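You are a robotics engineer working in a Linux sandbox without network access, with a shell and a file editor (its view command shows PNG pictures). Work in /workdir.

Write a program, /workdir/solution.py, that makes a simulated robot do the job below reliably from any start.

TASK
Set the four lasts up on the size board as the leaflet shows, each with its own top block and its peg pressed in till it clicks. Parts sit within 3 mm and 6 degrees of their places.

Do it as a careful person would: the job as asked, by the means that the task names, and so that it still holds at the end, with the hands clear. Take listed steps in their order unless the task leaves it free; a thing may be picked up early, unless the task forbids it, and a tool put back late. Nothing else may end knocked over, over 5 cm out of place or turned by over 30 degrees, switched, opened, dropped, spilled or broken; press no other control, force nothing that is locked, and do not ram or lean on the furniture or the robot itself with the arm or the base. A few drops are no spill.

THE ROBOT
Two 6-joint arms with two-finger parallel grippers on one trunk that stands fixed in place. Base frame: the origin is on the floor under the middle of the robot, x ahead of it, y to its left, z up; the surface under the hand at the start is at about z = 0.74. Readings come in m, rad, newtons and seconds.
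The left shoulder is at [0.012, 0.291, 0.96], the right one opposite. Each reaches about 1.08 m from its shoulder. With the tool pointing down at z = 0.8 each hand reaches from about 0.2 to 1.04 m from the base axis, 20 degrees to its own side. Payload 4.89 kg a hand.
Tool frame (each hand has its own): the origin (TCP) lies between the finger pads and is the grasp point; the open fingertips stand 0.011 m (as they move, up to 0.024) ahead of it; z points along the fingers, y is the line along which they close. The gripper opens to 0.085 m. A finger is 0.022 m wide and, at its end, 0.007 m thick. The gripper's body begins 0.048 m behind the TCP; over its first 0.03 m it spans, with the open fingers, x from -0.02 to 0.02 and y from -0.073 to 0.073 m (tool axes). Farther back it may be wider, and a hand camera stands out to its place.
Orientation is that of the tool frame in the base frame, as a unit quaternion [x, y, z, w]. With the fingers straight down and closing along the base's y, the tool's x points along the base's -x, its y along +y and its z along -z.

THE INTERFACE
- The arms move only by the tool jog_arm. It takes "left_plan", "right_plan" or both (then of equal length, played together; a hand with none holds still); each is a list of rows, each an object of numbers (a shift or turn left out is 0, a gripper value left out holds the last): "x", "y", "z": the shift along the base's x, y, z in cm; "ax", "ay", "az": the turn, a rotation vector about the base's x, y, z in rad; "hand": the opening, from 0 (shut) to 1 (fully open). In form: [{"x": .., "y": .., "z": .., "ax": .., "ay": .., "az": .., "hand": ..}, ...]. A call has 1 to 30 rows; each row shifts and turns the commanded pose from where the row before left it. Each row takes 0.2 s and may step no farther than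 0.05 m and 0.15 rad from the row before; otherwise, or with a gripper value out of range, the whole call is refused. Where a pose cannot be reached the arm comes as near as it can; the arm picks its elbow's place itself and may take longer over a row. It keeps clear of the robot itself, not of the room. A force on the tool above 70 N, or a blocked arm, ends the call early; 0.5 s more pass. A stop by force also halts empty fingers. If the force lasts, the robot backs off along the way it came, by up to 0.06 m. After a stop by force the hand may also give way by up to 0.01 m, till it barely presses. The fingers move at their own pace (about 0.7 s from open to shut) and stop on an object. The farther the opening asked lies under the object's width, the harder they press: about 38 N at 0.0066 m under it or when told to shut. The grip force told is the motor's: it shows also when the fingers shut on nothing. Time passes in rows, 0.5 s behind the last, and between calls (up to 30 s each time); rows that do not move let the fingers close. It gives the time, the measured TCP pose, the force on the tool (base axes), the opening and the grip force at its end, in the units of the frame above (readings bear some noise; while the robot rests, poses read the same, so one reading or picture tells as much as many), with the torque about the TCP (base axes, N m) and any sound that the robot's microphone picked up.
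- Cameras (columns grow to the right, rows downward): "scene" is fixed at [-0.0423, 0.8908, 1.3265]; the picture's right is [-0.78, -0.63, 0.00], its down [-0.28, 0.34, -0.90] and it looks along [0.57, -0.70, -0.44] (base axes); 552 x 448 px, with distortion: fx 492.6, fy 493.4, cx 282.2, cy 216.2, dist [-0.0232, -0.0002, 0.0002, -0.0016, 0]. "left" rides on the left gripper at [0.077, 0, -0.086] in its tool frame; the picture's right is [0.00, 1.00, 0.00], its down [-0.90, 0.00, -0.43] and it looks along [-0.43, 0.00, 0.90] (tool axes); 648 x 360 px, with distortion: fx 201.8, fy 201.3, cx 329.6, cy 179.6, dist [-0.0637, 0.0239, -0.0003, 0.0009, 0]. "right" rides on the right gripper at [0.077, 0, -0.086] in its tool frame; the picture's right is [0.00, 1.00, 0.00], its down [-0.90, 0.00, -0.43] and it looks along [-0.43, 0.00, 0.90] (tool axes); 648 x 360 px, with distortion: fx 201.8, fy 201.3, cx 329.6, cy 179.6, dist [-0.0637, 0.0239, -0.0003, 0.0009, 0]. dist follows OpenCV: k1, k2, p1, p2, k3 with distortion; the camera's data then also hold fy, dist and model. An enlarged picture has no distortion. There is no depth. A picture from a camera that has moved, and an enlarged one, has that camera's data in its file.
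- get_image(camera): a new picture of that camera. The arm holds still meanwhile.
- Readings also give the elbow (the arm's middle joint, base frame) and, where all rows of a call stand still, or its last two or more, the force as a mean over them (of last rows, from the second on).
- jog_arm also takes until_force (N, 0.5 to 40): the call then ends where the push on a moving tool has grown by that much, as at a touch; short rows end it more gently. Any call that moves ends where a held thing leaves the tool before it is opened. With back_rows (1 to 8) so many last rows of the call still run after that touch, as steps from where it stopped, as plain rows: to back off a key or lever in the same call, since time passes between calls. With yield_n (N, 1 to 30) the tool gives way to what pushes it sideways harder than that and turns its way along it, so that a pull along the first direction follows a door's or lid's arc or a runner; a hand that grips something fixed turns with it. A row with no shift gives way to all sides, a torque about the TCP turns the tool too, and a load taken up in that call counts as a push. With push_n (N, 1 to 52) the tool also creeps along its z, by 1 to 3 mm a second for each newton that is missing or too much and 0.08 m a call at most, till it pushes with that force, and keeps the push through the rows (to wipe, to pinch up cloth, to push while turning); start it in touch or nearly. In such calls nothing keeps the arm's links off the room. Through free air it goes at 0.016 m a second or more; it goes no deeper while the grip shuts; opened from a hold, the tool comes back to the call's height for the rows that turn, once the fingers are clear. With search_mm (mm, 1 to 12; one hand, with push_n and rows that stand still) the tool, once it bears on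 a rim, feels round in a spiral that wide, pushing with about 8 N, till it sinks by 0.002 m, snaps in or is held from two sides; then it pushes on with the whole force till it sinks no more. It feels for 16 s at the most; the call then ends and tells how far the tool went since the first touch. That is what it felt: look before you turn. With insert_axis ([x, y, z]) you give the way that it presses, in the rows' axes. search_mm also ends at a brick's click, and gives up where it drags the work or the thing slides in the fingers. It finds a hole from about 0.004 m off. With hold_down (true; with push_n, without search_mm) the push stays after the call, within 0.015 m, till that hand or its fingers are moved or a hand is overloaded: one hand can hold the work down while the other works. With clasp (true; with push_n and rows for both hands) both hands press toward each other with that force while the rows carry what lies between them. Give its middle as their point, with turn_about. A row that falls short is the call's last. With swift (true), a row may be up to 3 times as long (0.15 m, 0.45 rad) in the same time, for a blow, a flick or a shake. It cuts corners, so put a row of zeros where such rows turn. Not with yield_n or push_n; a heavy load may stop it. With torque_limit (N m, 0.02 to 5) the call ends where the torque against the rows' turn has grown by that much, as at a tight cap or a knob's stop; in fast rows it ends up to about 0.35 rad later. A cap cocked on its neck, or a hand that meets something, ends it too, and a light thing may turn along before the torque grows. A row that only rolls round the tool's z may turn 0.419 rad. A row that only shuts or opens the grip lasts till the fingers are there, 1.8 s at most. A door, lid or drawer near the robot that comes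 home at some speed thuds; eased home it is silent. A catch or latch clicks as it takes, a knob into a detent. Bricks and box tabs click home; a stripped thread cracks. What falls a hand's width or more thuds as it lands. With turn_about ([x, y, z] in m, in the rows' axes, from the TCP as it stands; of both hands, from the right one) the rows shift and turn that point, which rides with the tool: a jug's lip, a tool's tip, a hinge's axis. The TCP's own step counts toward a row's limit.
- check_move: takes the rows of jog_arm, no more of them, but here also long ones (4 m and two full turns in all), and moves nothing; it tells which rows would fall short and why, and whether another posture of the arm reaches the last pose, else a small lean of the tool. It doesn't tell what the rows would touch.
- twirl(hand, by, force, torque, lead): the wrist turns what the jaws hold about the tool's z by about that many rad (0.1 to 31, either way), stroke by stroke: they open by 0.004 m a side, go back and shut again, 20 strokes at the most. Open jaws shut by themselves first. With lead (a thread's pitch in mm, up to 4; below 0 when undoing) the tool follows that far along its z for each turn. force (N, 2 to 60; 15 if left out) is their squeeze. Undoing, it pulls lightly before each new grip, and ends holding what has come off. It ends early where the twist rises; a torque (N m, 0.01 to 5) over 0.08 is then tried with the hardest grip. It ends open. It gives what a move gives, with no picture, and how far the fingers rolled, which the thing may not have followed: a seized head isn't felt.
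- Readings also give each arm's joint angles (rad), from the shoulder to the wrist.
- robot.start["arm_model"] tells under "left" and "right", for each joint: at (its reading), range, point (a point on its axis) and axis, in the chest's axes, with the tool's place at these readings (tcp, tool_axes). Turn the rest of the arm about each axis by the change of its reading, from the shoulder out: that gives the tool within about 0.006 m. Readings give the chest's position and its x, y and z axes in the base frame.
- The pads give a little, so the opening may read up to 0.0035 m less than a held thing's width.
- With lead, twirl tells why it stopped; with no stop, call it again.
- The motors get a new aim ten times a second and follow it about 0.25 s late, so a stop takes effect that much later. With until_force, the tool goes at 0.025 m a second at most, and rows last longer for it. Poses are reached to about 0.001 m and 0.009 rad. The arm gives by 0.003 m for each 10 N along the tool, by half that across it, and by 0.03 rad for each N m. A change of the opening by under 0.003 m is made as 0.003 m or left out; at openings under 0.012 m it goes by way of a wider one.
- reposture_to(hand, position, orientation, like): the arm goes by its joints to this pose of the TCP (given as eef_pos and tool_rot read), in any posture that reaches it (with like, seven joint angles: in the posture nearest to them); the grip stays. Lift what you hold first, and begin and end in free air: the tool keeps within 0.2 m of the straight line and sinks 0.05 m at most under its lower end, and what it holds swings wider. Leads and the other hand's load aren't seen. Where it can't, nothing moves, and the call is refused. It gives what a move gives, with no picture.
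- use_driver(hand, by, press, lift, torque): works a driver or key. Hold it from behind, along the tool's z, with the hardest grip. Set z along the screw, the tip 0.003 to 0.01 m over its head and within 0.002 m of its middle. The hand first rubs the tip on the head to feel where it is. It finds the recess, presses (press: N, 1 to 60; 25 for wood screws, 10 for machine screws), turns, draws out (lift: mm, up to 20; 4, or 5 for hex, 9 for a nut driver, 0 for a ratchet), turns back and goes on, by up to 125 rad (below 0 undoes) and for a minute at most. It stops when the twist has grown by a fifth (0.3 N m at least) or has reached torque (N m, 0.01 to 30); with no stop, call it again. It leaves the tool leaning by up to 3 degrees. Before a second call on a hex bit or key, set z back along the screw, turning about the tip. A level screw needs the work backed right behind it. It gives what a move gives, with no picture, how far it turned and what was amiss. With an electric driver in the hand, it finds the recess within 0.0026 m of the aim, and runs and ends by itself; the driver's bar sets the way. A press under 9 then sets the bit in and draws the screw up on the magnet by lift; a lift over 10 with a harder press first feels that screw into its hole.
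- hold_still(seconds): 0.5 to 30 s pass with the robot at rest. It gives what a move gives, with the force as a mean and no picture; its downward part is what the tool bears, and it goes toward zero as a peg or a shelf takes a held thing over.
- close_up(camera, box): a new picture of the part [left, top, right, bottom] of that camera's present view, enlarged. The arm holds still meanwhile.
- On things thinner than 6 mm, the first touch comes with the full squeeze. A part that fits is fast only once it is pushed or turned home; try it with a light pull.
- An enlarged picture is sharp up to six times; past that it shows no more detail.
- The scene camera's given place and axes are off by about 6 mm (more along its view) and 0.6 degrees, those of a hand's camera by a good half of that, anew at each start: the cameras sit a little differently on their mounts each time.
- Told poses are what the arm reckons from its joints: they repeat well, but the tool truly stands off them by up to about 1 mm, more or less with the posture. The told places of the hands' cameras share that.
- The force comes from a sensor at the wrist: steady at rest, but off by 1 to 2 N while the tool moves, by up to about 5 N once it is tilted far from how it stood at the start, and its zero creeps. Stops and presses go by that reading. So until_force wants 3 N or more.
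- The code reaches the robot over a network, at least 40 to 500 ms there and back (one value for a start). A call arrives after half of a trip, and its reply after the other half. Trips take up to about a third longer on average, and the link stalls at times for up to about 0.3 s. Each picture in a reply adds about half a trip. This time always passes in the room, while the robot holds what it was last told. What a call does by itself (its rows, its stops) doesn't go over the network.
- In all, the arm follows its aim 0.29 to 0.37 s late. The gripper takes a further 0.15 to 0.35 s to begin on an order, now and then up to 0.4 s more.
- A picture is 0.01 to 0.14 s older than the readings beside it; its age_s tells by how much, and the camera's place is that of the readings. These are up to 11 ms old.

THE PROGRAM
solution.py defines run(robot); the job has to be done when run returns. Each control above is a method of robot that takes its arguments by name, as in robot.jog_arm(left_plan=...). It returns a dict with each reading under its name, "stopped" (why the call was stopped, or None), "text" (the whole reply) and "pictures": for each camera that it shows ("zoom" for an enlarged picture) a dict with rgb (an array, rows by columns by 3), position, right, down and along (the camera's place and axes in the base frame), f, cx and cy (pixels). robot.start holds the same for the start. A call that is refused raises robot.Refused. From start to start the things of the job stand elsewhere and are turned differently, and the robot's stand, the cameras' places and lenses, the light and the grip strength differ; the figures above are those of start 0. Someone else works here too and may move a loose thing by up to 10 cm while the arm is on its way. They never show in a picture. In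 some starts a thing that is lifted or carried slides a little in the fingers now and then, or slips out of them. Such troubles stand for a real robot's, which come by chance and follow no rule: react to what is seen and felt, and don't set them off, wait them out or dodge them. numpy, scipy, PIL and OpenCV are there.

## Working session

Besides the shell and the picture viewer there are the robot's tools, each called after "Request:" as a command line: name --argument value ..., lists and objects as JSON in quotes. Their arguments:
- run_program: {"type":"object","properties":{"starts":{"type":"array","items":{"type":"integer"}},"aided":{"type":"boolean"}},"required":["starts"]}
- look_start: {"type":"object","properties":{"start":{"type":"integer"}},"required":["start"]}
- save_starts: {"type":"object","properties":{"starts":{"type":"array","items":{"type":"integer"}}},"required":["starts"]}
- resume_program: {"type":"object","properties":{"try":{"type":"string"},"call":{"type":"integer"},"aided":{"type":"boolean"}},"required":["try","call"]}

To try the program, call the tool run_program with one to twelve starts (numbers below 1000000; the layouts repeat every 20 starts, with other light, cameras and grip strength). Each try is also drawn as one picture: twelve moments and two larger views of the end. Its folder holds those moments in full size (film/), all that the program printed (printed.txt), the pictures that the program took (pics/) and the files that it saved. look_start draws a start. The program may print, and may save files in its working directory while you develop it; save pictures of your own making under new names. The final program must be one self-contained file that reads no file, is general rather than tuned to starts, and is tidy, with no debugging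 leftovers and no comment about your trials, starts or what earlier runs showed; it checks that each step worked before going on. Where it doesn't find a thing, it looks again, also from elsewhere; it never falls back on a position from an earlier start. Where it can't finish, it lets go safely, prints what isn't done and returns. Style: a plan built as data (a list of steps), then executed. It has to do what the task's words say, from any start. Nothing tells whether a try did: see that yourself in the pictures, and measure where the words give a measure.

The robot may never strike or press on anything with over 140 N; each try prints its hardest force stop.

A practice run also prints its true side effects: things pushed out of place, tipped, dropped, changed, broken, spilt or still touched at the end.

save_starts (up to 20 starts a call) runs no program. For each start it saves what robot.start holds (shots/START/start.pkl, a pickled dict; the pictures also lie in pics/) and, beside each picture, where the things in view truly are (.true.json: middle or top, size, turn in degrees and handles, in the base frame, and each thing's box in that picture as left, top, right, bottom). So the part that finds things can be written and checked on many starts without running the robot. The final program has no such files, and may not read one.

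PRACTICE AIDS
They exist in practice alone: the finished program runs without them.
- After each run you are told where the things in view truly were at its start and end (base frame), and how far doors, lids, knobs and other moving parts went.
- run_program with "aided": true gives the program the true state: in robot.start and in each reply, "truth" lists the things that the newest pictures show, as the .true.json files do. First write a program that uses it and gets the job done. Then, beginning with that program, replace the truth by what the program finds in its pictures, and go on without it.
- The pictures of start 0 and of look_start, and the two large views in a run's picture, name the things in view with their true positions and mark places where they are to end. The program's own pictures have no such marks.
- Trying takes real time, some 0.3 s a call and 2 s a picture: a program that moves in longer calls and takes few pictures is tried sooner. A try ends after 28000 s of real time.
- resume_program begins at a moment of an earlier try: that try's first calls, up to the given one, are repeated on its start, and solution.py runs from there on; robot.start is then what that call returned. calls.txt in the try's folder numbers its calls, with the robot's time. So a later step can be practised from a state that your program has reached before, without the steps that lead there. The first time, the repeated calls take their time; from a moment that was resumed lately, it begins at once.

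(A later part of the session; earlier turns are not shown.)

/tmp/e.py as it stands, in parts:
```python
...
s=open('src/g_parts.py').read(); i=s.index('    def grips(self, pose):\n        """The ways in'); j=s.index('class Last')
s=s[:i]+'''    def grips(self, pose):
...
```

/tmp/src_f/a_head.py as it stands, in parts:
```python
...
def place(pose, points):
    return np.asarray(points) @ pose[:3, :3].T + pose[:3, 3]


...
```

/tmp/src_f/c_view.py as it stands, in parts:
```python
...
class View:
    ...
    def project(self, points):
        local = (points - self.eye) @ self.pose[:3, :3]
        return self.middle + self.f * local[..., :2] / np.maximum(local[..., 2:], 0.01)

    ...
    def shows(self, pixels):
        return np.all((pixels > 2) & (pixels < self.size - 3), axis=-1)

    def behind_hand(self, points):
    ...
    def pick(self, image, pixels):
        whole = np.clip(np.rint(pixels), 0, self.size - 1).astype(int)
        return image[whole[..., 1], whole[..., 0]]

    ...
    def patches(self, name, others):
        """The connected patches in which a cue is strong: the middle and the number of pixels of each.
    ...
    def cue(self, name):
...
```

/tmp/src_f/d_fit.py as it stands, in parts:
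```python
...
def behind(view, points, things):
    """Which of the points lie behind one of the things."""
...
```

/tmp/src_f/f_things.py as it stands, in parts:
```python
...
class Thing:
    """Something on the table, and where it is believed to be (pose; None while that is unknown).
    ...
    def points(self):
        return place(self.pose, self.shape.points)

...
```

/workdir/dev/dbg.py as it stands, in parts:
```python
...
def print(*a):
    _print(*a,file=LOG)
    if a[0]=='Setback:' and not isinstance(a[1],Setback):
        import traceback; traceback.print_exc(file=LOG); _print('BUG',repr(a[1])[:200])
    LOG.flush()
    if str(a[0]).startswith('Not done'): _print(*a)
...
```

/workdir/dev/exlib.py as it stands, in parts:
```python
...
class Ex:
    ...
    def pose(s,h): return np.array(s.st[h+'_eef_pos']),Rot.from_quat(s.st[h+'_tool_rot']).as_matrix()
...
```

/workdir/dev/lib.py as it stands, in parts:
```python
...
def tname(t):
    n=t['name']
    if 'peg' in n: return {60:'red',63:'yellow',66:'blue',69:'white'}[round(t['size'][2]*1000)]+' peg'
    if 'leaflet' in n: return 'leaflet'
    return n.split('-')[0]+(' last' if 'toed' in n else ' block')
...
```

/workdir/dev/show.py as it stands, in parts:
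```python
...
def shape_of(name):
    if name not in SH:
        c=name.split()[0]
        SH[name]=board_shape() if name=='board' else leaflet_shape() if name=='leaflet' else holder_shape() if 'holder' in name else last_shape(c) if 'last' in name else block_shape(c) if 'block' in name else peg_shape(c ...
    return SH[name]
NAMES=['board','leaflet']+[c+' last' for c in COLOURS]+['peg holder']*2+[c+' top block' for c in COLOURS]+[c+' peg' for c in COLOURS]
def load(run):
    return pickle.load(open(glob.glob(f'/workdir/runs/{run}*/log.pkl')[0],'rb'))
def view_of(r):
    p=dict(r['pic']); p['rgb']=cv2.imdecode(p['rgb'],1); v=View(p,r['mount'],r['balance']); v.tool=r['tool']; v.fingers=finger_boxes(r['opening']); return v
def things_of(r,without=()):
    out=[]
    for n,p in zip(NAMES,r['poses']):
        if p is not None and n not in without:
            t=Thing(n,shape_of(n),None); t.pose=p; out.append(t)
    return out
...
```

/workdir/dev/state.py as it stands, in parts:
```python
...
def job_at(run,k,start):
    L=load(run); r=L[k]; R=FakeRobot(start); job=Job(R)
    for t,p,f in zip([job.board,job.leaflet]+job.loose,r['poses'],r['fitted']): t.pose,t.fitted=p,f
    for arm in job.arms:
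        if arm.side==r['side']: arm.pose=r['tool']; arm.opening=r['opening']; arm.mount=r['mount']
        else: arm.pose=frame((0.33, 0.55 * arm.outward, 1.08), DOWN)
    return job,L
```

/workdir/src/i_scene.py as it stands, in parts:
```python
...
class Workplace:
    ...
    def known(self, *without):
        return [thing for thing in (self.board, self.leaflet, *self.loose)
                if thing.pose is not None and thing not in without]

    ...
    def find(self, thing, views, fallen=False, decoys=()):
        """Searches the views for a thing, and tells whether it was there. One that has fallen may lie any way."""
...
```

```bash
cd /workdir; grep -n "white peg" runs/045_start205/dbg.txt | head -12 | cut -c1-170; grep -n -A22 "== red top block" runs/045_start205/dbg.txt | cut -c1-150;  python3 - <<'E'
import pickle,numpy as np
np.set_printoptions(precision=3,suppress=True,linewidth=200)
L=pickle.load(open('/workdir/runs/045_start205/log.pkl','rb'))
prev=None
for k,r in enumerate(L[:92]):
    P=[None if p is None else np.r_[p[:3,3],p[2,2]].round(3).tolist() for p in r['poses'][6:8]+r['poses'][-4:]]
    if P!=prev: print(k,P)
    prev=P
E
cat dev/show.py; cat src/f_things.py src/d_fit.py
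```

```text
118:Setback: there is no way to take the white peg
119:  #87 seated white peg NO base 0.96 own 0.41 1.1 -0.4 0.5 -0.3 1.5 0
120:  find white peg True [87, 88] ([0.772, -0.122, 0.845], 'up', array([-0.54, -0.22,  0.81]))
121:  find white peg False [89, 90] 
122:  find white peg False [87, 88] 
123:  #91 seated white peg NO base 0.95 own 0.40 2.4 -0.4 3.4 0 3.1 0
124:  find white peg True [91, 92, 93] ([0.687, -0.135, 0.765], 'up', array([ 0.16, -0.19, -0.97]))
125:  #94 seated white peg NO base 0.96 own 0.32 -1.4 -1.2 -4.5 0.4 -0.4 0
126:  find white peg True [94, 95] ([0.671, -0.146, 0.748], 'up', array([-0.99,  0.13,  0.1 ]))
127:== white peg right cost 11.3 tilt 30 cam h w 15 [ 0.67 -0.15  0.75] t 713.5 call 322
129:Setback: the white peg has to be taken another way
130:Setback: there is no way to take the white peg
99:== red top block left cost 1.7 tilt 0 cam h w 30 [0.62 0.57 0.75] t 586.0 call 273
100-  #78 confirm block 0.99 1.00 -0.3 0.4 0 0 0 -0.1
101-  #79 hold 0.98/0.98 -0.1 0.6 -1 0.6 0.1 0.1 open 32.3 
102-  #80 hold 0.66/0.75 0.1 -0.1 0.2 -0.3 1 -1.2 open 30.0 
103-  #80 take_aim last 0.87 0.20 -0.6 1.2 0 0 0 -0.3
104-  #81 hold 0.64/0.80 -0.2 0.4 -0.2 -0.6 -0.5 -1.5 open 30.0 
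105-  #81 take_aim last 0.90 0.25 -0.4 1.2 0 0 0 -0.3
106-  feel put_in True left 7.9 [-0.1  0.3  2.9]
107-  #82 hold 0.68/0.75 0 -0.1 1 -0.1 0.6 -0.1 open 30.0 
108-  #82 take_aim last 0.93 0.17 -0.1 0.8 0 0 0 -0.6
109-  #83 hold 0.75/0.79 -0.2 -0.3 1 0.6 1.2 0.7 open 30.0 
110-  #83 take_aim last 0.89 0.29 -0.1 0.5 0 0 0 -0.9
111-  feel put_in True left 16.9 [ 0.9 -0.2  1.2]
112-  #84 hold 0.86/0.86 -0.4 -0.1 0.7 0.2 -0.6 0.4 open 30.0 
113-  #84 take_aim last 0.92 0.23 -0.1 0.6 0 0 0 -0.6
114-  #85 hold 0.75/0.78 -0.3 0 0.4 0 -0.1 0.2 open 30.0 
115-  #85 take_aim last 0.86 0.28 -0.3 0.6 0 0 0 -0.6
116-  feel put_in True left 4.0 [ 0.7 -0.1  2.2]
117-  #86 seated red top block True base 0.95 own 0.93 -0.4 -0.1 0 0 0 -0.2
118-Setback: there is no way to take the white peg
119-  #87 seated white peg NO base 0.96 own 0.41 1.1 -0.4 0.5 -0.3 1.5 0
120-  find white peg True [87, 88] ([0.772, -0.122, 0.845], 'up', array([-0.54, -0.22,  0.81]))
121-  find white peg False [89, 90] 
0 [None, None, None, None, None, None]
23 [[0.616, 0.473, 0.74, 1.0], [0.616, -0.393, 0.74, 1.0], [0.68, -0.148, 0.748, 0.098], [0.588, -0.393, 0.796, 1.0], [0.71, -0.141, 0.748, 0.111], [0.654, 0.331, 0.748, 0.119]]
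87 [[0.616, 0.473, 0.74, 1.0], [0.616, -0.393, 0.74, 1.0], None, [0.588, -0.393, 0.796, 1.0], [0.71, -0.141, 0.748, 0.111], [0.654, 0.331, 0.748, 0.119]]
import sys
sys.path.insert(0,'/workdir/dev')
from lib import *
class RT:
    pass
SH={}
def shape_of(name):
    if name not in SH:
        c=name.split()[0]
        SH[name]=board_shape() if name=='board' else leaflet_shape() if name=='leaflet' else holder_shape() if 'holder' in name else last_shape(c) if 'last' in name else block_shape(c) if 'block' in name else peg_shape(c)
    return SH[name]
NAMES=['board','leaflet']+[c+' last' for c in COLOURS]+['peg holder']*2+[c+' top block' for c in COLOURS]+[c+' peg' for c in COLOURS]
def load(run):
    return pickle.load(open(glob.glob(f'/workdir/runs/{run}*/log.pkl')[0],'rb'))
def view_of(r):
    p=dict(r['pic']); p['rgb']=cv2.imdecode(p['rgb'],1); v=View(p,r['mount'],r['balance']); v.tool=r['tool']; v.fingers=finger_boxes(r['opening']); return v
def things_of(r,without=()):
    out=[]
    for n,p in zip(NAMES,r['poses']):
        if p is not None and n not in without:
            t=Thing(n,shape_of(n),None); t.pose=p; out.append(t)
    return out
if __name__=='__main__':
    L=load(sys.argv[1]); ims=[]; plain='plain' in sys.argv
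    for a in sys.argv[2:]:
        if not a.isdigit(): continue
        r=L[int(a)]; v=view_of(r)
        im=draw(v,[] if plain else [(shape_of(n),q) for _,n,p,q in r['fits']])
        cv2.putText(im,a,(5,20),0,0.7,(255,255,255),2); ims.append(im)
    mont(ims,'/workdir/pics/a.png',2 if len(ims)<=6 else 3,1.0 if len(ims)<=6 else 0.75)
# ---------------------------------------------------------------- the things on the table

FAIR = 0.5    # the score above which a fit is believed


def lying(shape, down):
    """The pose in which the shape rests on z = 0, with the given side of it as near down as it will stay."""
    facets = ConvexHull(shape.points).equations
    facets = facets[facets[:, :3] @ unit(np.array(down, float)) > 0.8]
    facet = facets[np.argmax(facets[:, :3] @ shape.centre + facets[:, 3])]
    return frame(-facet[3] * Z, swing(facet[:3], -Z))


class Thing:
    """Something on the table, and where it is believed to be (pose; None while that is unknown).

    paint: the colour by which it is spotted. rests: the ways it stands on z = 0 as a rule; falls: other ways;
    leanings: ways in which it needs something to lean on.
    """

    def __init__(self, name, shape, paint, rests=(np.eye(4),), falls=(), leanings=()):
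        self.name, self.shape, self.paint = name, shape, paint
        self.rests, self.falls, self.leanings = list(rests), list(falls), list(leanings)
        self.seated_shape = shape    # the lines that show on it once it is in its place
        self.pose = self.last_seen = None
        self.fitted = False

    @property
    def points(self):
        return place(self.pose, self.shape.points)

    @property
    def centre(self):
        return place(self.pose, self.shape.centre)

    def surroundings(self, margin):
        """Points that frame it in a picture."""
        return (self.points[::7, None] + margin * np.vstack([np.eye(3), -np.eye(3)])).reshape(-1, 3)

    def lose(self, where):
        self.pose, self.last_seen, self.fitted = None, where, False

    def gap(self, pose, other):
        """How far apart two poses of it are, at the worst point."""
        return np.linalg.norm(place(pose, self.shape.points) - place(other, self.shape.points), axis=1).max()

    def sunk(self, pose, others):
        """The share of its surface that would lie inside the table or one of the others."""
        points = place(pose, self.shape.skin[::4])
        inside = [other.shape.encloses(place(inverse(other.pose), points), 6 * MM) for other in others]
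        return np.any([points[:, 2] < TABLE - 3 * MM, *inside], axis=0).mean()

    def refit(self, pose, views, others, twists=ON_TABLE, reach=None, shape=None):
        """The best fit near a pose, in those of the views that show it; shape: only some of its lines."""
        points = place(pose, self.shape.skin[::10])
        views = [view for view in views if view.shows(view.project(points)).mean() > 0.2]
        if not views:
            return Fit(pose)
        reach = reach or max(self.shape.radius / 6, 5 * MM)
        return fit(shape or self.shape, pose, views, twists, np.geomspace(reach, 1.2 * MM, 7), others)

    def mishaps(self):
        """Poses in which it is apt to get stuck."""
        return []

    def search(self, views, others, rests, allowed, twists=ON_TABLE, fallen=False):
        """The best fit anywhere in the views; allowed tells which poses can be."""
        solids = [other for other in others if "holder" not in other.name]
        paints = [self.paint] + ["green"] * (fallen and "green" in self.shape.paints)
        seeds = [(np.inf, pose) for pose in self.mishaps() if twists is ANY_WAY]
        for view, paint in itertools.product(views, paints):
            patches = view.patches(paint, others)
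            seeds += [seed for rest in rests for seed in guesses(view, self.shape, paint, patches, rest, others)]
        tried, best = [], Fit()
        for _, pose in sorted(seeds, key=lambda seed: -seed[0]):
            if len(tried) >= 6 + 4 * len(rests) or (best.score > 0.85 and best.seen > 0.8):
                break
            fresh = all(self.gap(pose, other) > self.shape.radius / 4 for other in tried)
            if fresh and allowed(pose) and self.sunk(pose, solids) < 0.3:
                tried.append(pose)
                found = self.refit(pose, views, others, twists)
                if found.worth > best.worth and found.seen > 0.35 and self.sunk(found.pose, solids) < 0.04:
                    best = found if allowed(found.pose) else best
        return best


# ---------------------------------------------------------------- fitting shapes to pictures

Edges = namedtuple("Edges", "points misses slopes slack expected seen pixel")


class Fit(namedtuple("Fit", "pose matched expected seen", defaults=(None, 0, 0, 0))):
    """matched: how many points on a shape's lines lie on an edge; expected: how many should;
    seen: how many outlines' worth were in sight."""

    @property
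    def score(self):
        return self.matched / (self.expected + 3)

    @property
    def worth(self):
        """For choosing between fits of one shape to the same views."""
        return self.score * self.matched ** 0.3


def freedom(shifts, turns, axes=np.eye(3), lever=np.zeros(3)):
    """The twists that a fit may use: how far a thing may lie off along and about each of the axes.

    lever leads from the point about which it turns to its centre.
    """
    turns = np.diag(turns) @ axes.T
    return np.block([[np.diag(shifts) @ axes.T, np.zeros((3, 3))], [np.cross(turns, lever), turns]])


ON_TABLE = freedom((0.03, 0.03, 0), (0, 0, 0.5))
NEARLY_THERE = freedom((2 * MM, 2 * MM, 0), (0, 0, 0.01))
ANY_WAY = freedom((0.02, 0.02, 0.01), (0.3, 0.3, 0.5))


def behind(view, points, things):
    """Which of the points lie behind one of the things."""
    hidden = np.zeros(len(points), bool)
    for thing in things:
        back = inverse(thing.pose)
        eye, local = place(back, view.eye), place(back, points)
        near = np.linalg.norm(np.cross(unit(local - eye), thing.shape.centre - eye), axis=1) < thing.shape.radius
        if near.any():
            hidden[near] |= thing.shape.hides(eye, local[near])
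    return hidden


def match_edges(view, shape, pose, reach, others=()):
    """Pairs the shape's lines with the picture's edges within reach. One green thing shows against
    another by its shade alone; an edge of shade need not show at all, and one of steel may not."""
    pixel = max(view.depth(place(pose, shape.centre)), 0.05) / view.f
    points, pixels, normals, cues, on_rim = view.outline(shape, pose, max(3 * pixel, shape.radius / 28))
    points = place(pose, points)
    beyond = view.eye + 3 * (points + MM * normals @ view.pose[:3, :2].T - view.eye)
    green = [thing for thing in others if "green" in thing.shape.paints and "green" in shape.paints]
    cues = np.where(on_rim & behind(view, beyond, green), "shade", cues)
    keep = view.shows(pixels) & ~view.behind_hand(points) & ~behind(view, points, others)
    seen, offsets = keep.sum() / max(len(keep), 1), np.full(len(keep), np.nan)
    if keep.any():
        offsets[keep] = view.trace(pixels[keep], normals[keep], cues[keep], max(reach / pixel, 2))
    expected = np.select([~keep, ~np.isnan(offsets), cues == "shade", cues == "steel"], [0, 1, 0, 0.4], 1).sum()
    keep &= ~np.isnan(offsets)
    slant = np.einsum("ij,ij->i", normals, pixels - view.middle) / view.f
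    slopes = normals @ view.pose[:3, :2].T - slant[:, None] * view.pose[:3, 2]
    misses, slack = offsets * view.depth(points) / view.f, np.where(cues == "steel", 1.5 * MM, 0.7 * MM)
    return Edges(points[keep], misses[keep], slopes[keep], slack[keep], expected, seen, pixel)


def robust_solve(jacobian, misses, scale, so_far, trust):
    """The step, in units of the prior, that best closes the misses.

    Outliers count little, and all the misses together count as trust independent ones.
    """
    step = np.zeros(jacobian.shape[1])
    for width in (2 * scale, scale, scale, 0.6 * scale):
        weights = (1 + ((misses - jacobian @ step) / width) ** 2) ** -1.5 * min(1, trust / len(misses))
        weighted = jacobian.T * weights / (0.3 * MM) ** 2
        step = np.linalg.solve(weighted @ jacobian + np.eye(len(step)), weighted @ misses - so_far)
    return step


def fit(shape, pose, views, twists, reaches, others):
    """Moves the shape onto the edges in the views, looking for them within one reach after another."""
    so_far = np.zeros(len(twists))
    for reach in reaches:
        centre = place(pose, shape.centre)
        matches = [match_edges(view, shape, pose, reach, others) for view in views]
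        points, misses, slopes, slack = (np.concatenate([match[k] for match in matches]) for k in range(4))
        expected, seen = sum(match.expected for match in matches), sum(match.seen for match in matches)
        if len(misses) < 8:
            return Fit(pose, 0, expected, seen)
        pixel = max(match.pixel for match in matches)
        jacobian = np.c_[slopes, np.cross(points - centre, slopes)] @ twists.T
        step = robust_solve(jacobian, misses, max(reach / 2, pixel), so_far, 20)
        so_far += step
        twist = step @ twists
        pose = shifted(turned(pose, twist[3:], centre), twist[:3])
    return Fit(pose, np.sum(np.abs(misses - jacobian @ step) < np.maximum(slack, 1.2 * pixel)), expected, seen)


def calibrate(shape, pose, views):
    """From views of a fixed shape: its pose, and the camera's true pose in its told one."""
    mount, so_far = np.eye(4), np.zeros(12)
    spread = np.r_[0.03, 0.03, 0, 0, 0, 0.2, 3 * [6 * MM], 3 * [0.01]]
    for reach in MM * np.array([12, 10, 6, 4, 2, 1.5, 1.5]):
        centre, rows, misses, expected = place(pose, shape.centre), [], [], 0
        for view in views:
            view.pose = view.told @ mount
            edges = match_edges(view, shape, pose, reach)
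            points, slopes, axes = edges.points, edges.slopes, view.pose[:3, :3]
            rows.append(np.c_[slopes, np.cross(points - centre, slopes),
                              -slopes @ axes, -np.cross(points - view.eye, slopes) @ axes] * spread)
            misses.append(edges.misses)
            expected += edges.expected
        misses = np.concatenate(misses)
        if len(misses) < 100:
            return Fit(pose), mount
        step = robust_solve(np.vstack(rows), misses, max(reach / 2, MM), so_far, 60)
        so_far += step
        step = step * spread
        pose = shifted(turned(pose, step[3:6], centre), step[:3])
        mount = mount @ frame(step[6:9], turn(step[9:]))
    return Fit(pose, np.sum(np.abs(misses) < 1.2 * MM), expected), mount


def guesses(view, shape, paint, patches, rest, others):
    """Likely poses of a shape at rest, from patches of one of its paints: (likeness, pose) each."""
    spins = frame(), *(frame(rotation=turn(angle * Z)) for angle in np.radians(np.arange(5, 360, 5)))
    poses = np.array(spins) @ rest
    skins, normals = (np.einsum("yij,nj->yni", poses[:, :3, :3], vectors)
                      for vectors in (shape.skin, shape.normals[shape.skin_face]))
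    skins += poses[:, None, :3, 3]
    paints = shape.paints[shape.skin_face]
    height = skins[0, paints == paint, 2].mean()

    def footprint(origins, name):
        """Where the skin points of one paint fall in the picture, and how many pixels each covers."""
        points = skins[:, paints == name] + origins[:, None]
        facing = np.maximum(np.einsum("ynd,ynd->yn", normals[:, paints == name], view.eye - points), 1e-6)
        patch = shape.areas.sum() / len(paints)
        return view.project(points), patch * facing * view.f ** 2 / np.abs(view.depth(points)) ** 3

    found = []
    for middle, count in patches:
        spot = view.on_plane(middle, height)
        origins = (spot - skins[:, paints == paint].mean(axis=1)) * (1, 1, 0)
        pixels, areas = footprint(origins, paint)
        if not areas.sum(axis=1).min() / 4 < count < 2 * areas.sum(axis=1).max() or behind(view, spot[None], others)[0]:
            continue
        for _ in range(2):
            origins += spot - view.on_plane(np.einsum("yn,ynd->yd", areas, pixels) / areas.sum(axis=1)[:, None], height)
            pixels, areas = footprint(origins, paint)
        likeness = np.ones(len(poses))
        for name in set(paints):
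            pixels, areas = footprint(origins, name)
            covered = (np.where(view.shows(pixels), view.pick(view.cue(name), pixels), 0.4) * areas).sum(axis=1)
            unexplained = (name == paint) * np.maximum(count - covered, 0)
            likeness *= 0.1 + (covered + 0.01 * count) / (areas.sum(axis=1) + unexplained + 0.014 * count)
        peaks = np.flatnonzero(likeness >= np.maximum(np.roll(likeness, 1), np.roll(likeness, -1)))
        found += [(likeness[k], shifted(poses[k], origins[k])) for k in peaks[np.argsort(-likeness[peaks])][:4]]
    return found
```

```bash
cd /workdir; cat src/c_view.py; cat dev/state.py; python3 - <<'E'
import pickle,numpy as np
np.set_printoptions(precision=3,suppress=True,linewidth=200)
L=pickle.load(open('/workdir/runs/045_start205/log.pkl','rb'))
for k,r in enumerate(L[:24]): print(k,r['side'],r['pic']['position'].round(2),round(r['pic']['f']),r['balance'])
E
```

```text
# ---------------------------------------------------------------- pictures

TABLE_COLOUR = np.array([100, 84.5, 73])


def soft(value, threshold, width):
    return np.clip((value - threshold) / width + 0.5, 0, 1)


def disc_kernel(size):
    return cv2.getStructuringElement(cv2.MORPH_ELLIPSE, (size, size))


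def colour_balance(view):
    """The gains that give the bare table, which fills the upper part of a wide view, its own colour."""
    width, height = view.size
    return TABLE_COLOUR / np.median(view.rgb[:height // 2, width // 8:-width // 8], axis=(0, 1))


class View:
    """An undistorted picture with its camera's pose, and maps (cues) of what its pixels show."""

    def __init__(self, picture, mount=np.eye(4), balance=(1, 1, 1)):
        axes = np.stack([picture[key] for key in ("right", "down", "along")], axis=1)
        self.told = frame(picture["position"], Rotation.from_matrix(axes).as_matrix())
        self.pose = self.told @ mount
        self.f, self.middle = picture["f"], np.array([picture["cx"], picture["cy"]])
        self.rgb = cv2.GaussianBlur(picture["rgb"].astype(np.float32), (0, 0), 0.7)
        self.size = np.array(self.rgb.shape[1::-1])
        self.balance = np.float32(balance)
        self.tool, self.fingers = np.eye(4), ()
        self.cues = {}

    @property
    def eye(self):
        return self.pose[:3, 3]

    def depth(self, points):
        return (points - self.eye) @ self.pose[:3, 2]

    def project(self, points):
        local = (points - self.eye) @ self.pose[:3, :3]
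        return self.middle + self.f * local[..., :2] / np.maximum(local[..., 2:], 0.01)

    def on_plane(self, pixels, height):
        flat = (np.asarray(pixels) - self.middle) / self.f
        rays = flat @ self.pose[:3, :2].T + self.pose[:3, 2]
        return self.eye + rays * (height - self.eye[2]) / np.minimum(rays[..., 2:], -0.05)

    def shows(self, pixels):
        return np.all((pixels > 2) & (pixels < self.size - 3), axis=-1)

    def behind_hand(self, points):
        back = inverse(self.tool)
        eye = place(back, self.eye)
        rays = place(back, points) - eye + 1e-9
        hidden = np.zeros(len(points), bool)
        for low, high in self.fingers:
            near, far = np.sort([(low - MM - eye) / rays, (high + MM - eye) / rays], axis=0)
            hidden |= (near.max(axis=1) < np.minimum(far.min(axis=1), 1)) & (far.min(axis=1) > 0)
        return hidden

    def pick(self, image, pixels):
        whole = np.clip(np.rint(pixels), 0, self.size - 1).astype(int)
        return image[whole[..., 1], whole[..., 0]]

    def sample(self, image, pixels):
        return cv2.remap(image, np.float32(pixels), None, cv2.INTER_LINEAR, borderMode=cv2.BORDER_REPLICATE)

    def patches(self, name, others):
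        """The connected patches in which a cue is strong: the middle and the number of pixels of each.
        What the other things account for is left out."""
        known = np.zeros(self.size[::-1], np.uint8)
        for thing in others:
            for corners in thing.shape.painted(name):
                cv2.fillConvexPoly(known, np.int32(np.rint(self.project(place(thing.pose, corners)))), 1)
        masks = [np.uint8((self.cue(name) > 0.5) > cv2.dilate(known, disc_kernel(5)))]
        if name == "white":    # a white head and its bright shaft run together; opening parts them
            size = int(1.2 * HEAD_RADIUS * self.f / np.linalg.norm(self.on_plane(self.size / 2, TABLE) - self.eye)) | 1
            masks.append(cv2.morphologyEx(masks[0], cv2.MORPH_OPEN, disc_kernel(size)))
        found = []
        for mask in masks:
            _, _, stats, middles = cv2.connectedComponentsWithStats(mask)
            found += [(middle, count) for middle, count in zip(middles[1:], stats[1:, cv2.CC_STAT_AREA])
                      if count >= 12 and not any(np.linalg.norm(middle - other) < 2 for other, _ in found)]
        return found

    def cue(self, name):
        if not self.cues:
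            r, g, b = np.moveaxis(np.log(self.rgb * self.balance + 6), 2, 0)
            light = (r + g + b) / 3
            spread = np.maximum(np.maximum(r, g), b) - np.minimum(np.minimum(r, g), b)
            self.cues = {
                "light": light * 1.5,
                "green": soft(np.minimum(g - r, g - b), 0.13, 0.2),
                "red": soft(np.minimum(r - g, r - b), 0.62, 0.25),
                "blue": soft(np.minimum(b - r, (b - g) * 1.5), 0.35, 0.25),
                "yellow": soft(g - b, 0.72, 0.25) * soft(r - g, -0.08, 0.1) * soft(g - r, -0.42, 0.1),
                "white": soft(-spread, -0.15, 0.1) * soft(light, 4.88, 0.2),
                "paper": soft(-spread, -0.19, 0.1) * soft(light, np.percentile(light[::4, ::4], 96) - 0.28, 0.1),
                "steel": soft(-spread, -0.19, 0.1),
                "wood": soft(g - b, 0.24, 0.1) * soft(r - g, 0.05, 0.1),
            }
        return self.cues[name]

    def outline(self, shape, pose, spacing):
        """The shape's visible lines: points, their pixels, outward normals in the picture, cues,
        and whether each is on the silhouette."""
        eye = place(inverse(pose), self.eye)
        edge, fraction = shape.rim(eye, spacing)
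        start, end = np.moveaxis(shape.points[shape.edges[edge]], 1, 0)
        points, tangents = start + fraction[:, None] * (end - start), unit(end - start)
        cues = shape.paints[shape.own_face[edge]]
        outward = unit(np.cross(eye - points, tangents))
        keep = shape.rimmed & ~shape.hides(eye, points - 0.7 * MM * outward + 3 * (points - eye), 0)
        points, tangents, cues, rim_count = points[keep], tangents[keep], cues[keep], keep.sum()
        if shape.marks:
            spots, along, normals, names = shape.marks
            keep = (np.einsum("ij,ij->i", normals, unit(eye - spots)) > 0.33) | ~normals.any(axis=1)
            keep &= ~shape.hides(eye, spots) & (np.linalg.norm(np.cross(along, unit(eye - spots)), axis=1) > 0.4)
            points, tangents, cues = (np.concatenate(pair) for pair in (
                (points, spots[keep]), (tangents, along[keep]), (cues, names[keep])))
        pixels = self.project(place(pose, points))
        run = unit(self.project(place(pose, points + MM * tangents)) - pixels)
        return points, pixels, np.stack([-run[:, 1], run[:, 0]], axis=1), cues, np.arange(len(cues)) < rim_count

    def trace(self, pixels, normals, cues, reach):
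        """For each pixel, how far along its normal the cue's edge lies (nan where there is none)."""
        steps = np.arange(-int(reach) - 4, int(reach) + 5)
        lines = pixels[:, None] + steps[None, :, None] * normals[:, None]
        colours = self.sample(self.rgb, lines)
        fall = np.zeros((len(pixels), len(steps) - 6))
        for name in set(cues):
            rows = cues == name
            if name in ("shade", "paper", "steel", "white", "wood"):
                logs = np.log(colours[rows] + 10)
                fall[rows] = 2.5 * np.abs(logs[:, 1:-5] + logs[:, 2:-4] - logs[:, 4:-2] - logs[:, 5:-1]).max(axis=2) / 2
                if name == "steel":    # its own edge is faint, and the edge of a glint has steel outside it, too
                    outside = self.sample(self.cue(name), lines[rows])[:, 5:-1]
                    fall[rows] = np.minimum(1.5 * fall[rows], 1 - 0.6 * outside + 0.01 * fall[rows])
            else:
                value = self.sample(self.cue(name), lines[rows])
                fall[rows] = (value[:, :-6] + value[:, 1:-5] + value[:, 2:-4]
                              - value[:, 4:-2] - value[:, 5:-1] - value[:, 6:]) / 3
        peak = (fall[:, 1:-1] >= fall[:, :-2]) & (fall[:, 1:-1] >= fall[:, 2:])
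        merit = np.minimum(fall[:, 1:-1], 1) * peak * (1 - 0.5 * (steps[4:-4] / (reach + 1)) ** 2)
        best, rows = merit.argmax(axis=1) + 4, np.arange(len(pixels))
        around = colours[rows[:, None], best[:, None] + np.arange(-3, 4)]
        change = around[:, 0] - around[:, -1]
        share = np.einsum("nkc,nc->nk", around - around[:, -1:], change) / ((change ** 2).sum(axis=1)[:, None] + 1)
        offset = steps[best] + np.clip(share, 0, 1).sum(axis=1) - 3.5
        found = (merit.max(axis=1) > 0.3) & self.shows(pixels + offset[:, None] * normals)
        return np.where(found, offset, np.nan)


import sys
sys.path.insert(0,'/workdir/dev')
from show import *
def job_at(run,k,start):
    L=load(run); r=L[k]; R=FakeRobot(start); job=Job(R)
    for t,p,f in zip([job.board,job.leaflet]+job.loose,r['poses'],r['fitted']): t.pose,t.fitted=p,f
    for arm in job.arms:
        if arm.side==r['side']: arm.pose=r['tool']; arm.opening=r['opening']; arm.mount=r['mount']
        else: arm.pose=frame((0.33, 0.55 * arm.outward, 1.08), DOWN)
    return job,L
0 left [ 0.49 -0.    1.18] 193 [0.979 0.989 1.12 ]
1 left [ 0.39 -0.    1.18] 193 [1.103 1.137 1.293]
2 left [0.69 0.1  1.05] 343 [1.062 1.109 1.245]
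3 left [0.56 0.08 0.98] 269 [1.062 1.109 1.245]
4 left [ 0.46 -0.01  1.05] 345 [1.062 1.109 1.245]
5 left [0.59 0.01 0.98] 270 [1.062 1.109 1.245]
6 left [0.45 0.04 1.09] 193 [1.062 1.109 1.245]
7 left [0.67 0.42 1.13] 301 [1.062 1.109 1.245]
8 left [0.51 0.42 1.15] 323 [1.062 1.109 1.245]
9 left [0.31 0.42 1.15] 315 [1.062 1.109 1.245]
10 right [ 0.49 -0.    1.18] 193 [1.266 1.261 1.407]
11 right [0.65 0.15 1.05] 337 [1.088 1.094 1.224]
12 right [0.58 0.04 0.98] 306 [1.088 1.094 1.224]
13 right [ 0.58 -0.1   1.05] 335 [1.088 1.094 1.224]
14 right [0.65 0.02 0.98] 301 [1.088 1.094 1.224]
15 right [ 0.39 -0.    1.18] 193 [1.088 1.094 1.224]
16 right [0.6  0.16 1.05] 333 [1.065 1.088 1.198]
17 right [0.54 0.04 0.98] 297 [1.065 1.088 1.198]
18 right [ 0.55 -0.09  1.05] 331 [1.065 1.088 1.198]
19 right [0.61 0.02 0.98] 293 [1.065 1.088 1.198]
20 right [ 0.66 -0.34  1.13] 299 [1.065 1.088 1.198]
21 right [ 0.51 -0.34  1.15] 321 [1.065 1.088 1.198]
22 right [ 0.29 -0.34  1.15] 321 [1.065 1.088 1.198]
23 left [0.44 0.54 0.92] 226 [1.062 1.109 1.245]
```

```bash
cd /workdir; python3 dev/show.py 045 7 8 20 21 plain
```

```text
(no output)
```

View /workdir/pics/a.png

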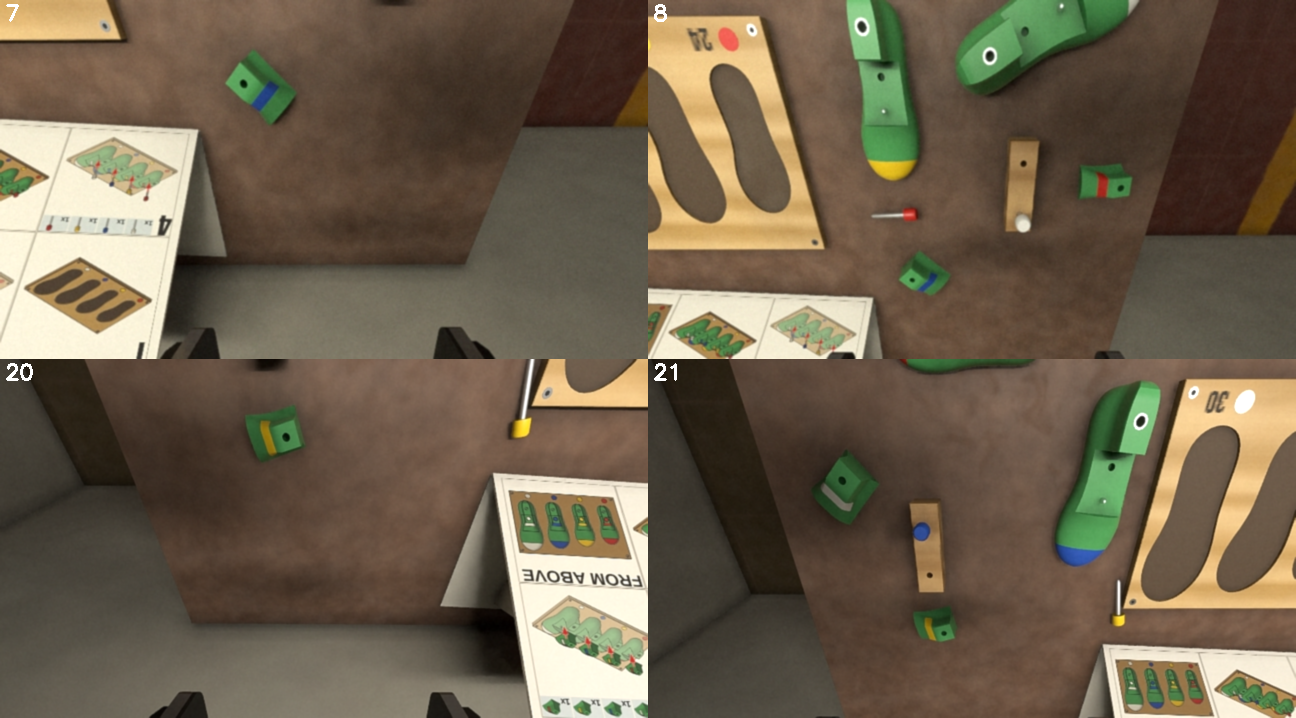

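```bash
cd /workdir; cat src/b1_shape.py | sed -n 1,104p; cat > /tmp/wp.py <<'E'
import sys; sys.path.insert(0,'/workdir/dev')
from state import *
job,L=job_at('045',23,205)
views=[view_of(L[k]) for k in (7,8,9,20,21,22)]
peg=job.pegs[0]
for p in job.pegs: p.pose=None
_re=Thing.refit
def refit(self,pose,views,others,*a,**k):
    f=_re(self,pose,views,others,*a,**k); print('   ',self.name,pose[:3,3].round(3),'->',f.pose[:3,3].round(3),'up %.1f score %.2f matched %d seen %.2f worth %.2f'%(f.pose[2,2],f.score,f.matched,f.seen,f.worth)); return f
Thing.refit=refit
for p in job.pegs: print(p.name, job.find(p,views))
for k,v in zip((7,8,9,20,21,22),views): print(k,[(m.round(),c) for m,c in v.patches('white',job.known(peg))])
E
python3 /tmp/wp.py
```

```text
# ---------------------------------------------------------------- shapes

class Shape:
    """A closed triangle mesh with the lines that show on it.

    lofts: (rings, paints) each; rings are closed sections of equal length, paints name
    the colour between one ring and the next. marks: (line, surface normal or zeros, cue) each;
    walking along the line, the cue is strong on the left and weak on the right.
    rimmed: whether the silhouette counts among its lines. decals: (polygon, paint) each.
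    """

    def __init__(self, lofts, marks=(), rimmed=True, decals=()):
        self.rimmed, self.decals = rimmed, decals
        points, faces, paints = [], [], []
        for rings, colours in lofts:
            rings = np.asarray(rings)
            count, size = rings.shape[:2]
            index = sum(map(len, points)) + np.arange(count * size).reshape(count, size)
            points.append(rings.reshape(-1, 3))
            following = np.roll(index, -1, axis=1)
            for i, j in itertools.product(range(count - 1), range(size)):
                a, b, c, d = index[i, j], following[i, j], following[i + 1, j], index[i + 1, j]
                faces += [(a, b, c), (a, c, d)]
                paints += 2 * [colours[i] if isinstance(colours[i], str) else colours[i][j]]
            for ring, paint in ((index[0, ::-1], colours[0]), (index[-1], colours[-1])):
                for j in range(size // 2 - 1):
                    faces += [(ring[j], ring[j + 1], ring[-j - 2]), (ring[j], ring[-j - 2], ring[-j - 1])]
                    paints += 2 * [paint]
        self.points, self.faces, self.paints = np.concatenate(points), np.array(faces), np.array(paints)
        corners = self.points[self.faces]
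        self.middles = corners.mean(axis=1)
        spans = np.cross(corners[:, 1] - corners[:, 0], corners[:, 2] - corners[:, 0])
        self.normals, self.areas = unit(spans), np.linalg.norm(spans, axis=1) / 2
        owner = {(face[k], face[(k + 1) % 3]): n for n, face in enumerate(faces) for k in range(3)}
        self.edges = np.array(list(owner))
        self.own_face = np.array(list(owner.values()))
        self.far_face = np.array([owner[b, a] for a, b in owner])
        volumes = np.linalg.det(corners)
        self.centre = volumes @ corners.sum(axis=1) / (4 * volumes.sum())
        self.radius = np.linalg.norm(self.points - self.centre, axis=1).max()
        self.marks = [np.concatenate(column) for column in zip(*(self._mark(*mark) for mark in marks))]
        self.skin, self.skin_face = self._scatter(600)

    @staticmethod
    def _mark(line, normal, cue):
        line = np.asarray(line, float)
        normals = np.broadcast_to(normal, (len(line) - 1, 3))
        return (line[1:] + line[:-1]) / 2, unit(np.diff(line, axis=0)), normals, np.full(len(normals), cue)

    def _scatter(self, count):
        """Points spread evenly over the surface, and the face of each."""
        steps = (np.arange(count) + 0.5) / count
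        face = np.searchsorted(np.cumsum(self.areas), steps * self.areas.sum())
        u, v = (np.outer([0.7548777, 0.5698403], np.arange(count)) + 0.5) % 1
        weights = np.stack([1 - np.sqrt(u), np.sqrt(u) * (1 - v), np.sqrt(u) * v], axis=1)
        return np.einsum("nk,nkd->nd", weights, self.points[self.faces[face]]), face

    def painted(self, paint):
        """The polygons on it that have that paint."""
        return [*self.points[self.faces[self.paints == paint]], *(spot for spot, name in self.decals if name == paint)]

    def rim(self, eye, spacing):
        """Samples along the edges where the surface turns away from the eye: (edge, fraction).
        There are fewer on an edge that is seen nearly end on."""
        facing = np.einsum("ij,ij->i", self.normals, eye - self.middles) > 0
        edge = np.flatnonzero(facing[self.own_face] & ~facing[self.far_face])
        start, end = np.moveaxis(self.points[self.edges[edge]], 1, 0)
        length, as_seen = np.linalg.norm([end - start, np.cross(end - start, unit(start - eye))], axis=2)
        reach = np.r_[0, np.cumsum(length * np.minimum(2 * as_seen / np.maximum(length, 1e-9), 1) ** 2)]
        stops = np.arange(spacing / 2, reach[-1], spacing)
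        k = np.searchsorted(reach, stops) - 1
        return edge[k], (stops - reach[k]) / (reach[k + 1] - reach[k])

    def hides(self, eye, points, margin=2 * MM):
        """Which of the points lie behind the shape as seen from the eye."""
        front = np.einsum("ij,ij->i", self.normals, eye - self.middles) > 0
        a, b, c = (self.points[self.faces[front, k]] - eye for k in range(3))
        rays = points - eye
        sides = [rays @ np.cross(p, q).T for p, q in ((b, a), (c, b), (a, c))]
        through = (sides[0] > 0) & (sides[1] > 0) & (sides[2] > 0)
        limit = 1 - margin / np.linalg.norm(rays, axis=1)
        nearer = np.einsum("ij,ij->i", a, self.normals[front]) > limit[:, None] * (rays @ self.normals[front].T)
        return (through & nearer).any(axis=1)

    def encloses(self, points, depth):
        """Which of the points lie deeper than that inside the shape."""
        inside = np.linalg.norm(points - self.centre, axis=1) < self.radius
        for side in (Z, Y, -Y, X, -X):
            inside[inside] = self.hides(self.centre + side, points[inside], depth)
        return inside


def circle(centre, radius, count=16):
    angles = np.linspace(0, 2 * np.pi, count + 1)
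    return np.asarray(centre) + radius * np.stack([np.cos(angles), np.sin(angles), 0 * angles], axis=1)


def section_ring(row):
    """A row of LAST_SECTIONS as a closed ring, up the left side and down the right."""
    width, height = np.reshape(row[2:], (-1, 2)).T
    y = row[1] + np.r_[width, -width[::-1]]
    return np.stack([np.full(len(y), row[0]), y, np.r_[height, height[::-1]]], axis=1)


    white peg [0.645 0.474 0.799] -> [0.645 0.472 0.799] up 1.0 score 0.78 matched 33 seen 1.22 worth 2.22
    white peg [0.707 0.483 0.748] -> [0.709 0.483 0.748] up 0.1 score 0.17 matched 13 seen 2.33 worth 0.36
    white peg [0.708 0.481 0.748] -> [0.709 0.482 0.748] up 0.1 score 0.20 matched 16 seen 2.34 worth 0.45
    white peg [0.708 0.48  0.748] -> [0.709 0.48  0.748] up 0.1 score 0.15 matched 12 seen 2.30 worth 0.32
    white peg [0.707 0.477 0.748] -> [0.714 0.476 0.748] up 0.1 score 0.10 matched 8 seen 2.33 worth 0.19
    white peg [ 0.677 -0.149  0.748] -> [ 0.68  -0.148  0.748] up 0.1 score 0.68 matched 68 seen 2.13 worth 2.42
    white peg [ 0.678 -0.151  0.748] -> [ 0.674 -0.146  0.748] up 0.1 score 0.63 matched 55 seen 1.74 worth 2.09
    white peg [ 0.678 -0.154  0.748] -> [ 0.68  -0.153  0.748] up 0.1 score 0.45 matched 37 seen 2.07 worth 1.33
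    white peg [ 0.679 -0.149  0.748] -> [ 0.68  -0.147  0.748] up 0.1 score 0.59 matched 48 seen 1.98 worth 1.88
    white peg [ 0.691 -0.146  0.748] -> [ 0.693 -0.145  0.748] up 0.1 score 0.48 matched 40 seen 1.92 worth 1.46
    white peg [ 0.68  -0.152  0.748] -> [ 0.679 -0.145  0.748] up 0.1 score 0.55 matched 35 seen 1.76 worth 1.59
    white peg [ 0.68  -0.147  0.748] -> [ 0.683 -0.145  0.748] up 0.1 score 0.51 matched 34 seen 1.43 worth 1.48
    white peg [0.652 0.301 0.748] -> [0.649 0.301 0.748] up 0.1 score 0.26 matched 16 seen 2.00 worth 0.61
    white peg [0.652 0.315 0.748] -> [0.654 0.318 0.748] up 0.1 score 0.43 matched 31 seen 2.00 worth 1.19
white peg True
    blue peg [ 0.588 -0.394  0.796] -> [ 0.588 -0.393  0.796] up 1.0 score 0.84 matched 36 seen 1.34 worth 2.45
blue peg True
    yellow peg [ 0.711 -0.142  0.748] -> [ 0.71  -0.141  0.748] up 0.1 score 0.88 matched 61 seen 1.46 worth 3.03
yellow peg True
    red peg [0.653 0.333 0.748] -> [0.654 0.331 0.748] up 0.1 score 0.88 matched 65 seen 2.00 worth 3.07
red peg True
7 [(array([104.,  25.]), np.int32(69)), (array([ 88., 236.]), np.int32(32447)), (array([164., 225.]), np.int32(18)), (array([237., 352.]), np.int32(363)), (array([232., 354.]), np.int32(216))]
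8 [(array([213.,  27.]), np.int32(131)), (array([103.,  29.]), np.int32(111)), (array([341.,  56.]), np.int32(120)), (array([239., 215.]), np.int32(99)), (array([374., 223.]), np.int32(217)), (array([111., 321.]), np.int32(9587)), (array([230., 345.]), np.int32(12)), (array([102.,  26.]), np.int32(33)), (array([105.,  33.]), np.int32(33))]
9 [(array([ 15., 235.]), np.int32(15)), (array([ 26., 237.]), np.int32(16)), (array([248., 248.]), np.int32(28)), (array([334., 266.]), np.int32(28)), (array([258., 329.]), np.int32(70)), (array([360., 350.]), np.int32(140))]
20 [(array([527.,  29.]), np.int32(292)), (array([547.,  34.]), np.int32(56)), (array([578., 243.]), np.int32(20311)), (array([464., 203.]), np.int32(1419)), (array([529., 165.]), np.int32(26)), (array([532., 186.]), np.int32(95)), (array([567., 220.]), np.int32(15)), (array([581., 248.]), np.int32(12)), (array([601., 259.]), np.int32(33)), (array([561., 269.]), np.int32(14)), (array([584., 278.]), np.int32(18)), (array([607., 287.]), np.int32(14)), (array([627., 298.]), np.int32(26)), (array([392., 340.]), np.int32(7843)), (array([553., 218.]), np.int32(40)), (array([612., 220.]), np.int32(42)), (array([397., 341.]), np.int32(7475)), (array([250., 357.]), np.int32(20))]
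21 [(array([545.,  33.]), np.int32(98)), (array([492.,  62.]), np.int32(116)), (array([470., 237.]), np.int32(117)), (array([559., 315.]), np.int32(6317)), (array([442., 338.]), np.int32(408)), (array([484., 329.]), np.int32(15)), (array([486., 347.]), np.int32(62)), (array([644., 355.]), np.int32(51))]
22 [(array([363., 230.]), np.int32(45)), (array([442., 285.]), np.int32(24)), (array([437., 353.]), np.int32(33))]
```

```bash
cd /workdir; ls runs/*/log.pkl | wc -l; cat > /tmp/fill.py <<'E'
import sys; sys.path.insert(0,'/workdir/dev')
from state import *
def fill(name,pose,views,others,shrink=0.85):
    sh=shape_of(name); c=name.split()[0]; P=sh.skin[sh.paints[sh.skin_face]==c]; m=P.mean(0); head=place(pose,m+shrink*(P-m)); out=[]
    for v in views:
        px=v.project(head); ok=v.shows(px)&~v.behind_hand(head)&~behind(v,head,others)
        out+=list(v.pick(v.cue('steel' if c=='white' else c),px[ok]))
    return np.mean(out) if out else np.nan
res=[]
for f in sorted(glob.glob('/workdir/runs/0[2-4]*/log.pkl'))[int(sys.argv[1])::2]:
    run=f.split('/')[-2]
    try: L=load(run)
    except Exception: continue
    def true(name,pose,rs):
        sh=shape_of(name); mid=place(pose,(sh.points.min(0)+sh.points.max(0))/2)
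        T=[t for r in rs for t in (r['truth'] or []) if 'peg' in t['name'] and 'holder' not in t['name'] and tname(t)==name]
        return min([np.linalg.norm(mid-t['centre']) for t in T]+[1])<0.012
    k0=next((k for k,r in enumerate(L) if r['poses'][2] is not None),None)
    if k0 is None: continue
    idx=[k for k in range(k0) if L[k]['pic']['position'][2]>1.1 and abs(L[k]['pic']['position'][1])>0.2]
    V=[view_of(L[k]) for k in idx]
    for name,pose in zip(NAMES[-4:],L[k0]['poses'][-4:]):
        if pose is not None: res.append((run,k0,'stock',name,true(name,pose,[L[k] for k in idx]),fill(name,pose,V,things_of(L[k0],[name])),pose[2,2]))
    groups={}
    for k,r in enumerate(L):
        for who,name,p,q in r['fits']:
            if who=='find' and name.endswith('peg'): groups.setdefault((name,q.tobytes()),(q,[]))[1].append(k)
    for (name,_),(q,ks) in groups.items():
        res.append((run,ks[0],'find',name,true(name,q,[L[k] for k in ks]),fill(name,q,[view_of(L[k]) for k in ks],things_of(L[ks[-1]],[name])),q[2,2]))
pickle.dump(res,open('/tmp/fill%s.pkl'%sys.argv[1],'wb'))
E
(python3 /tmp/fill.py 0 & python3 /tmp/fill.py 1; wait); python3 - <<'E'
import pickle,numpy as np
res=pickle.load(open('/tmp/fill0.pkl','rb'))+pickle.load(open('/tmp/fill1.pkl','rb'))
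for kind in ('stock','find'):
  for c in ('white','blue','yellow','red'):
    for t in (True,False):
        R=sorted([r for r in res if r[2]==kind and r[3].startswith(c) and r[4]==t],key=lambda r:r[5])
        if R: print(kind,c,t,len(R),[('%s#%d %.2f'%(r[0].replace('_start','/'),r[1],r[5])) for r in R[:4]] if t else ' '.join('%.2f'%r[5] for r in R))
E
```

```text
128
stock white True 76 ['032/118#19 0.98', '024/74#17 1.00', '032/113#17 1.00', '027/87#22 1.00']
stock white False 2 0.14 0.38
stock blue True 78 ['026/90#17 0.89', '024/62#19 0.91', '027/87#22 0.91', '026/96#17 0.92']
stock yellow True 78 ['028/104#17 0.84', '026/90#17 0.84', '025/81#17 0.86', '023/61#22 0.86']
stock red True 77 ['021/66#17 0.83', '028/106#17 0.84', '033/126#17 0.85', '025/86#17 0.86']
find white True 59 ['025/89#72 0.98', '023/74#188 0.98', '027/86#67 0.98', '033/120#78 0.98']
find white False 25 0.00 0.16 0.16 0.17 0.22 0.29 0.31 0.32 0.32 0.33 0.34 0.34 0.37 0.38 0.39 0.40 0.77 0.91 0.95 0.98 0.98 0.99 1.00 1.00 1.00
find blue True 36 ['023/78#133 0.63', '021/66#118 0.85', '025/85#86 0.89', '023/73#126 0.93']
find blue False 12 0.51 0.75 0.81 0.87 0.88 0.90 0.90 0.92 0.94 0.95 0.96 0.99
find yellow True 45 ['021/63#102 0.63', '034/125#101 0.80', '023/78#151 0.88', '021/72#143 0.89']
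find yellow False 1 0.92
find red True 49 ['023/73#162 0.87', '024/65#110 0.90', '023/61#140 0.91', '024/62#25 0.92']
```

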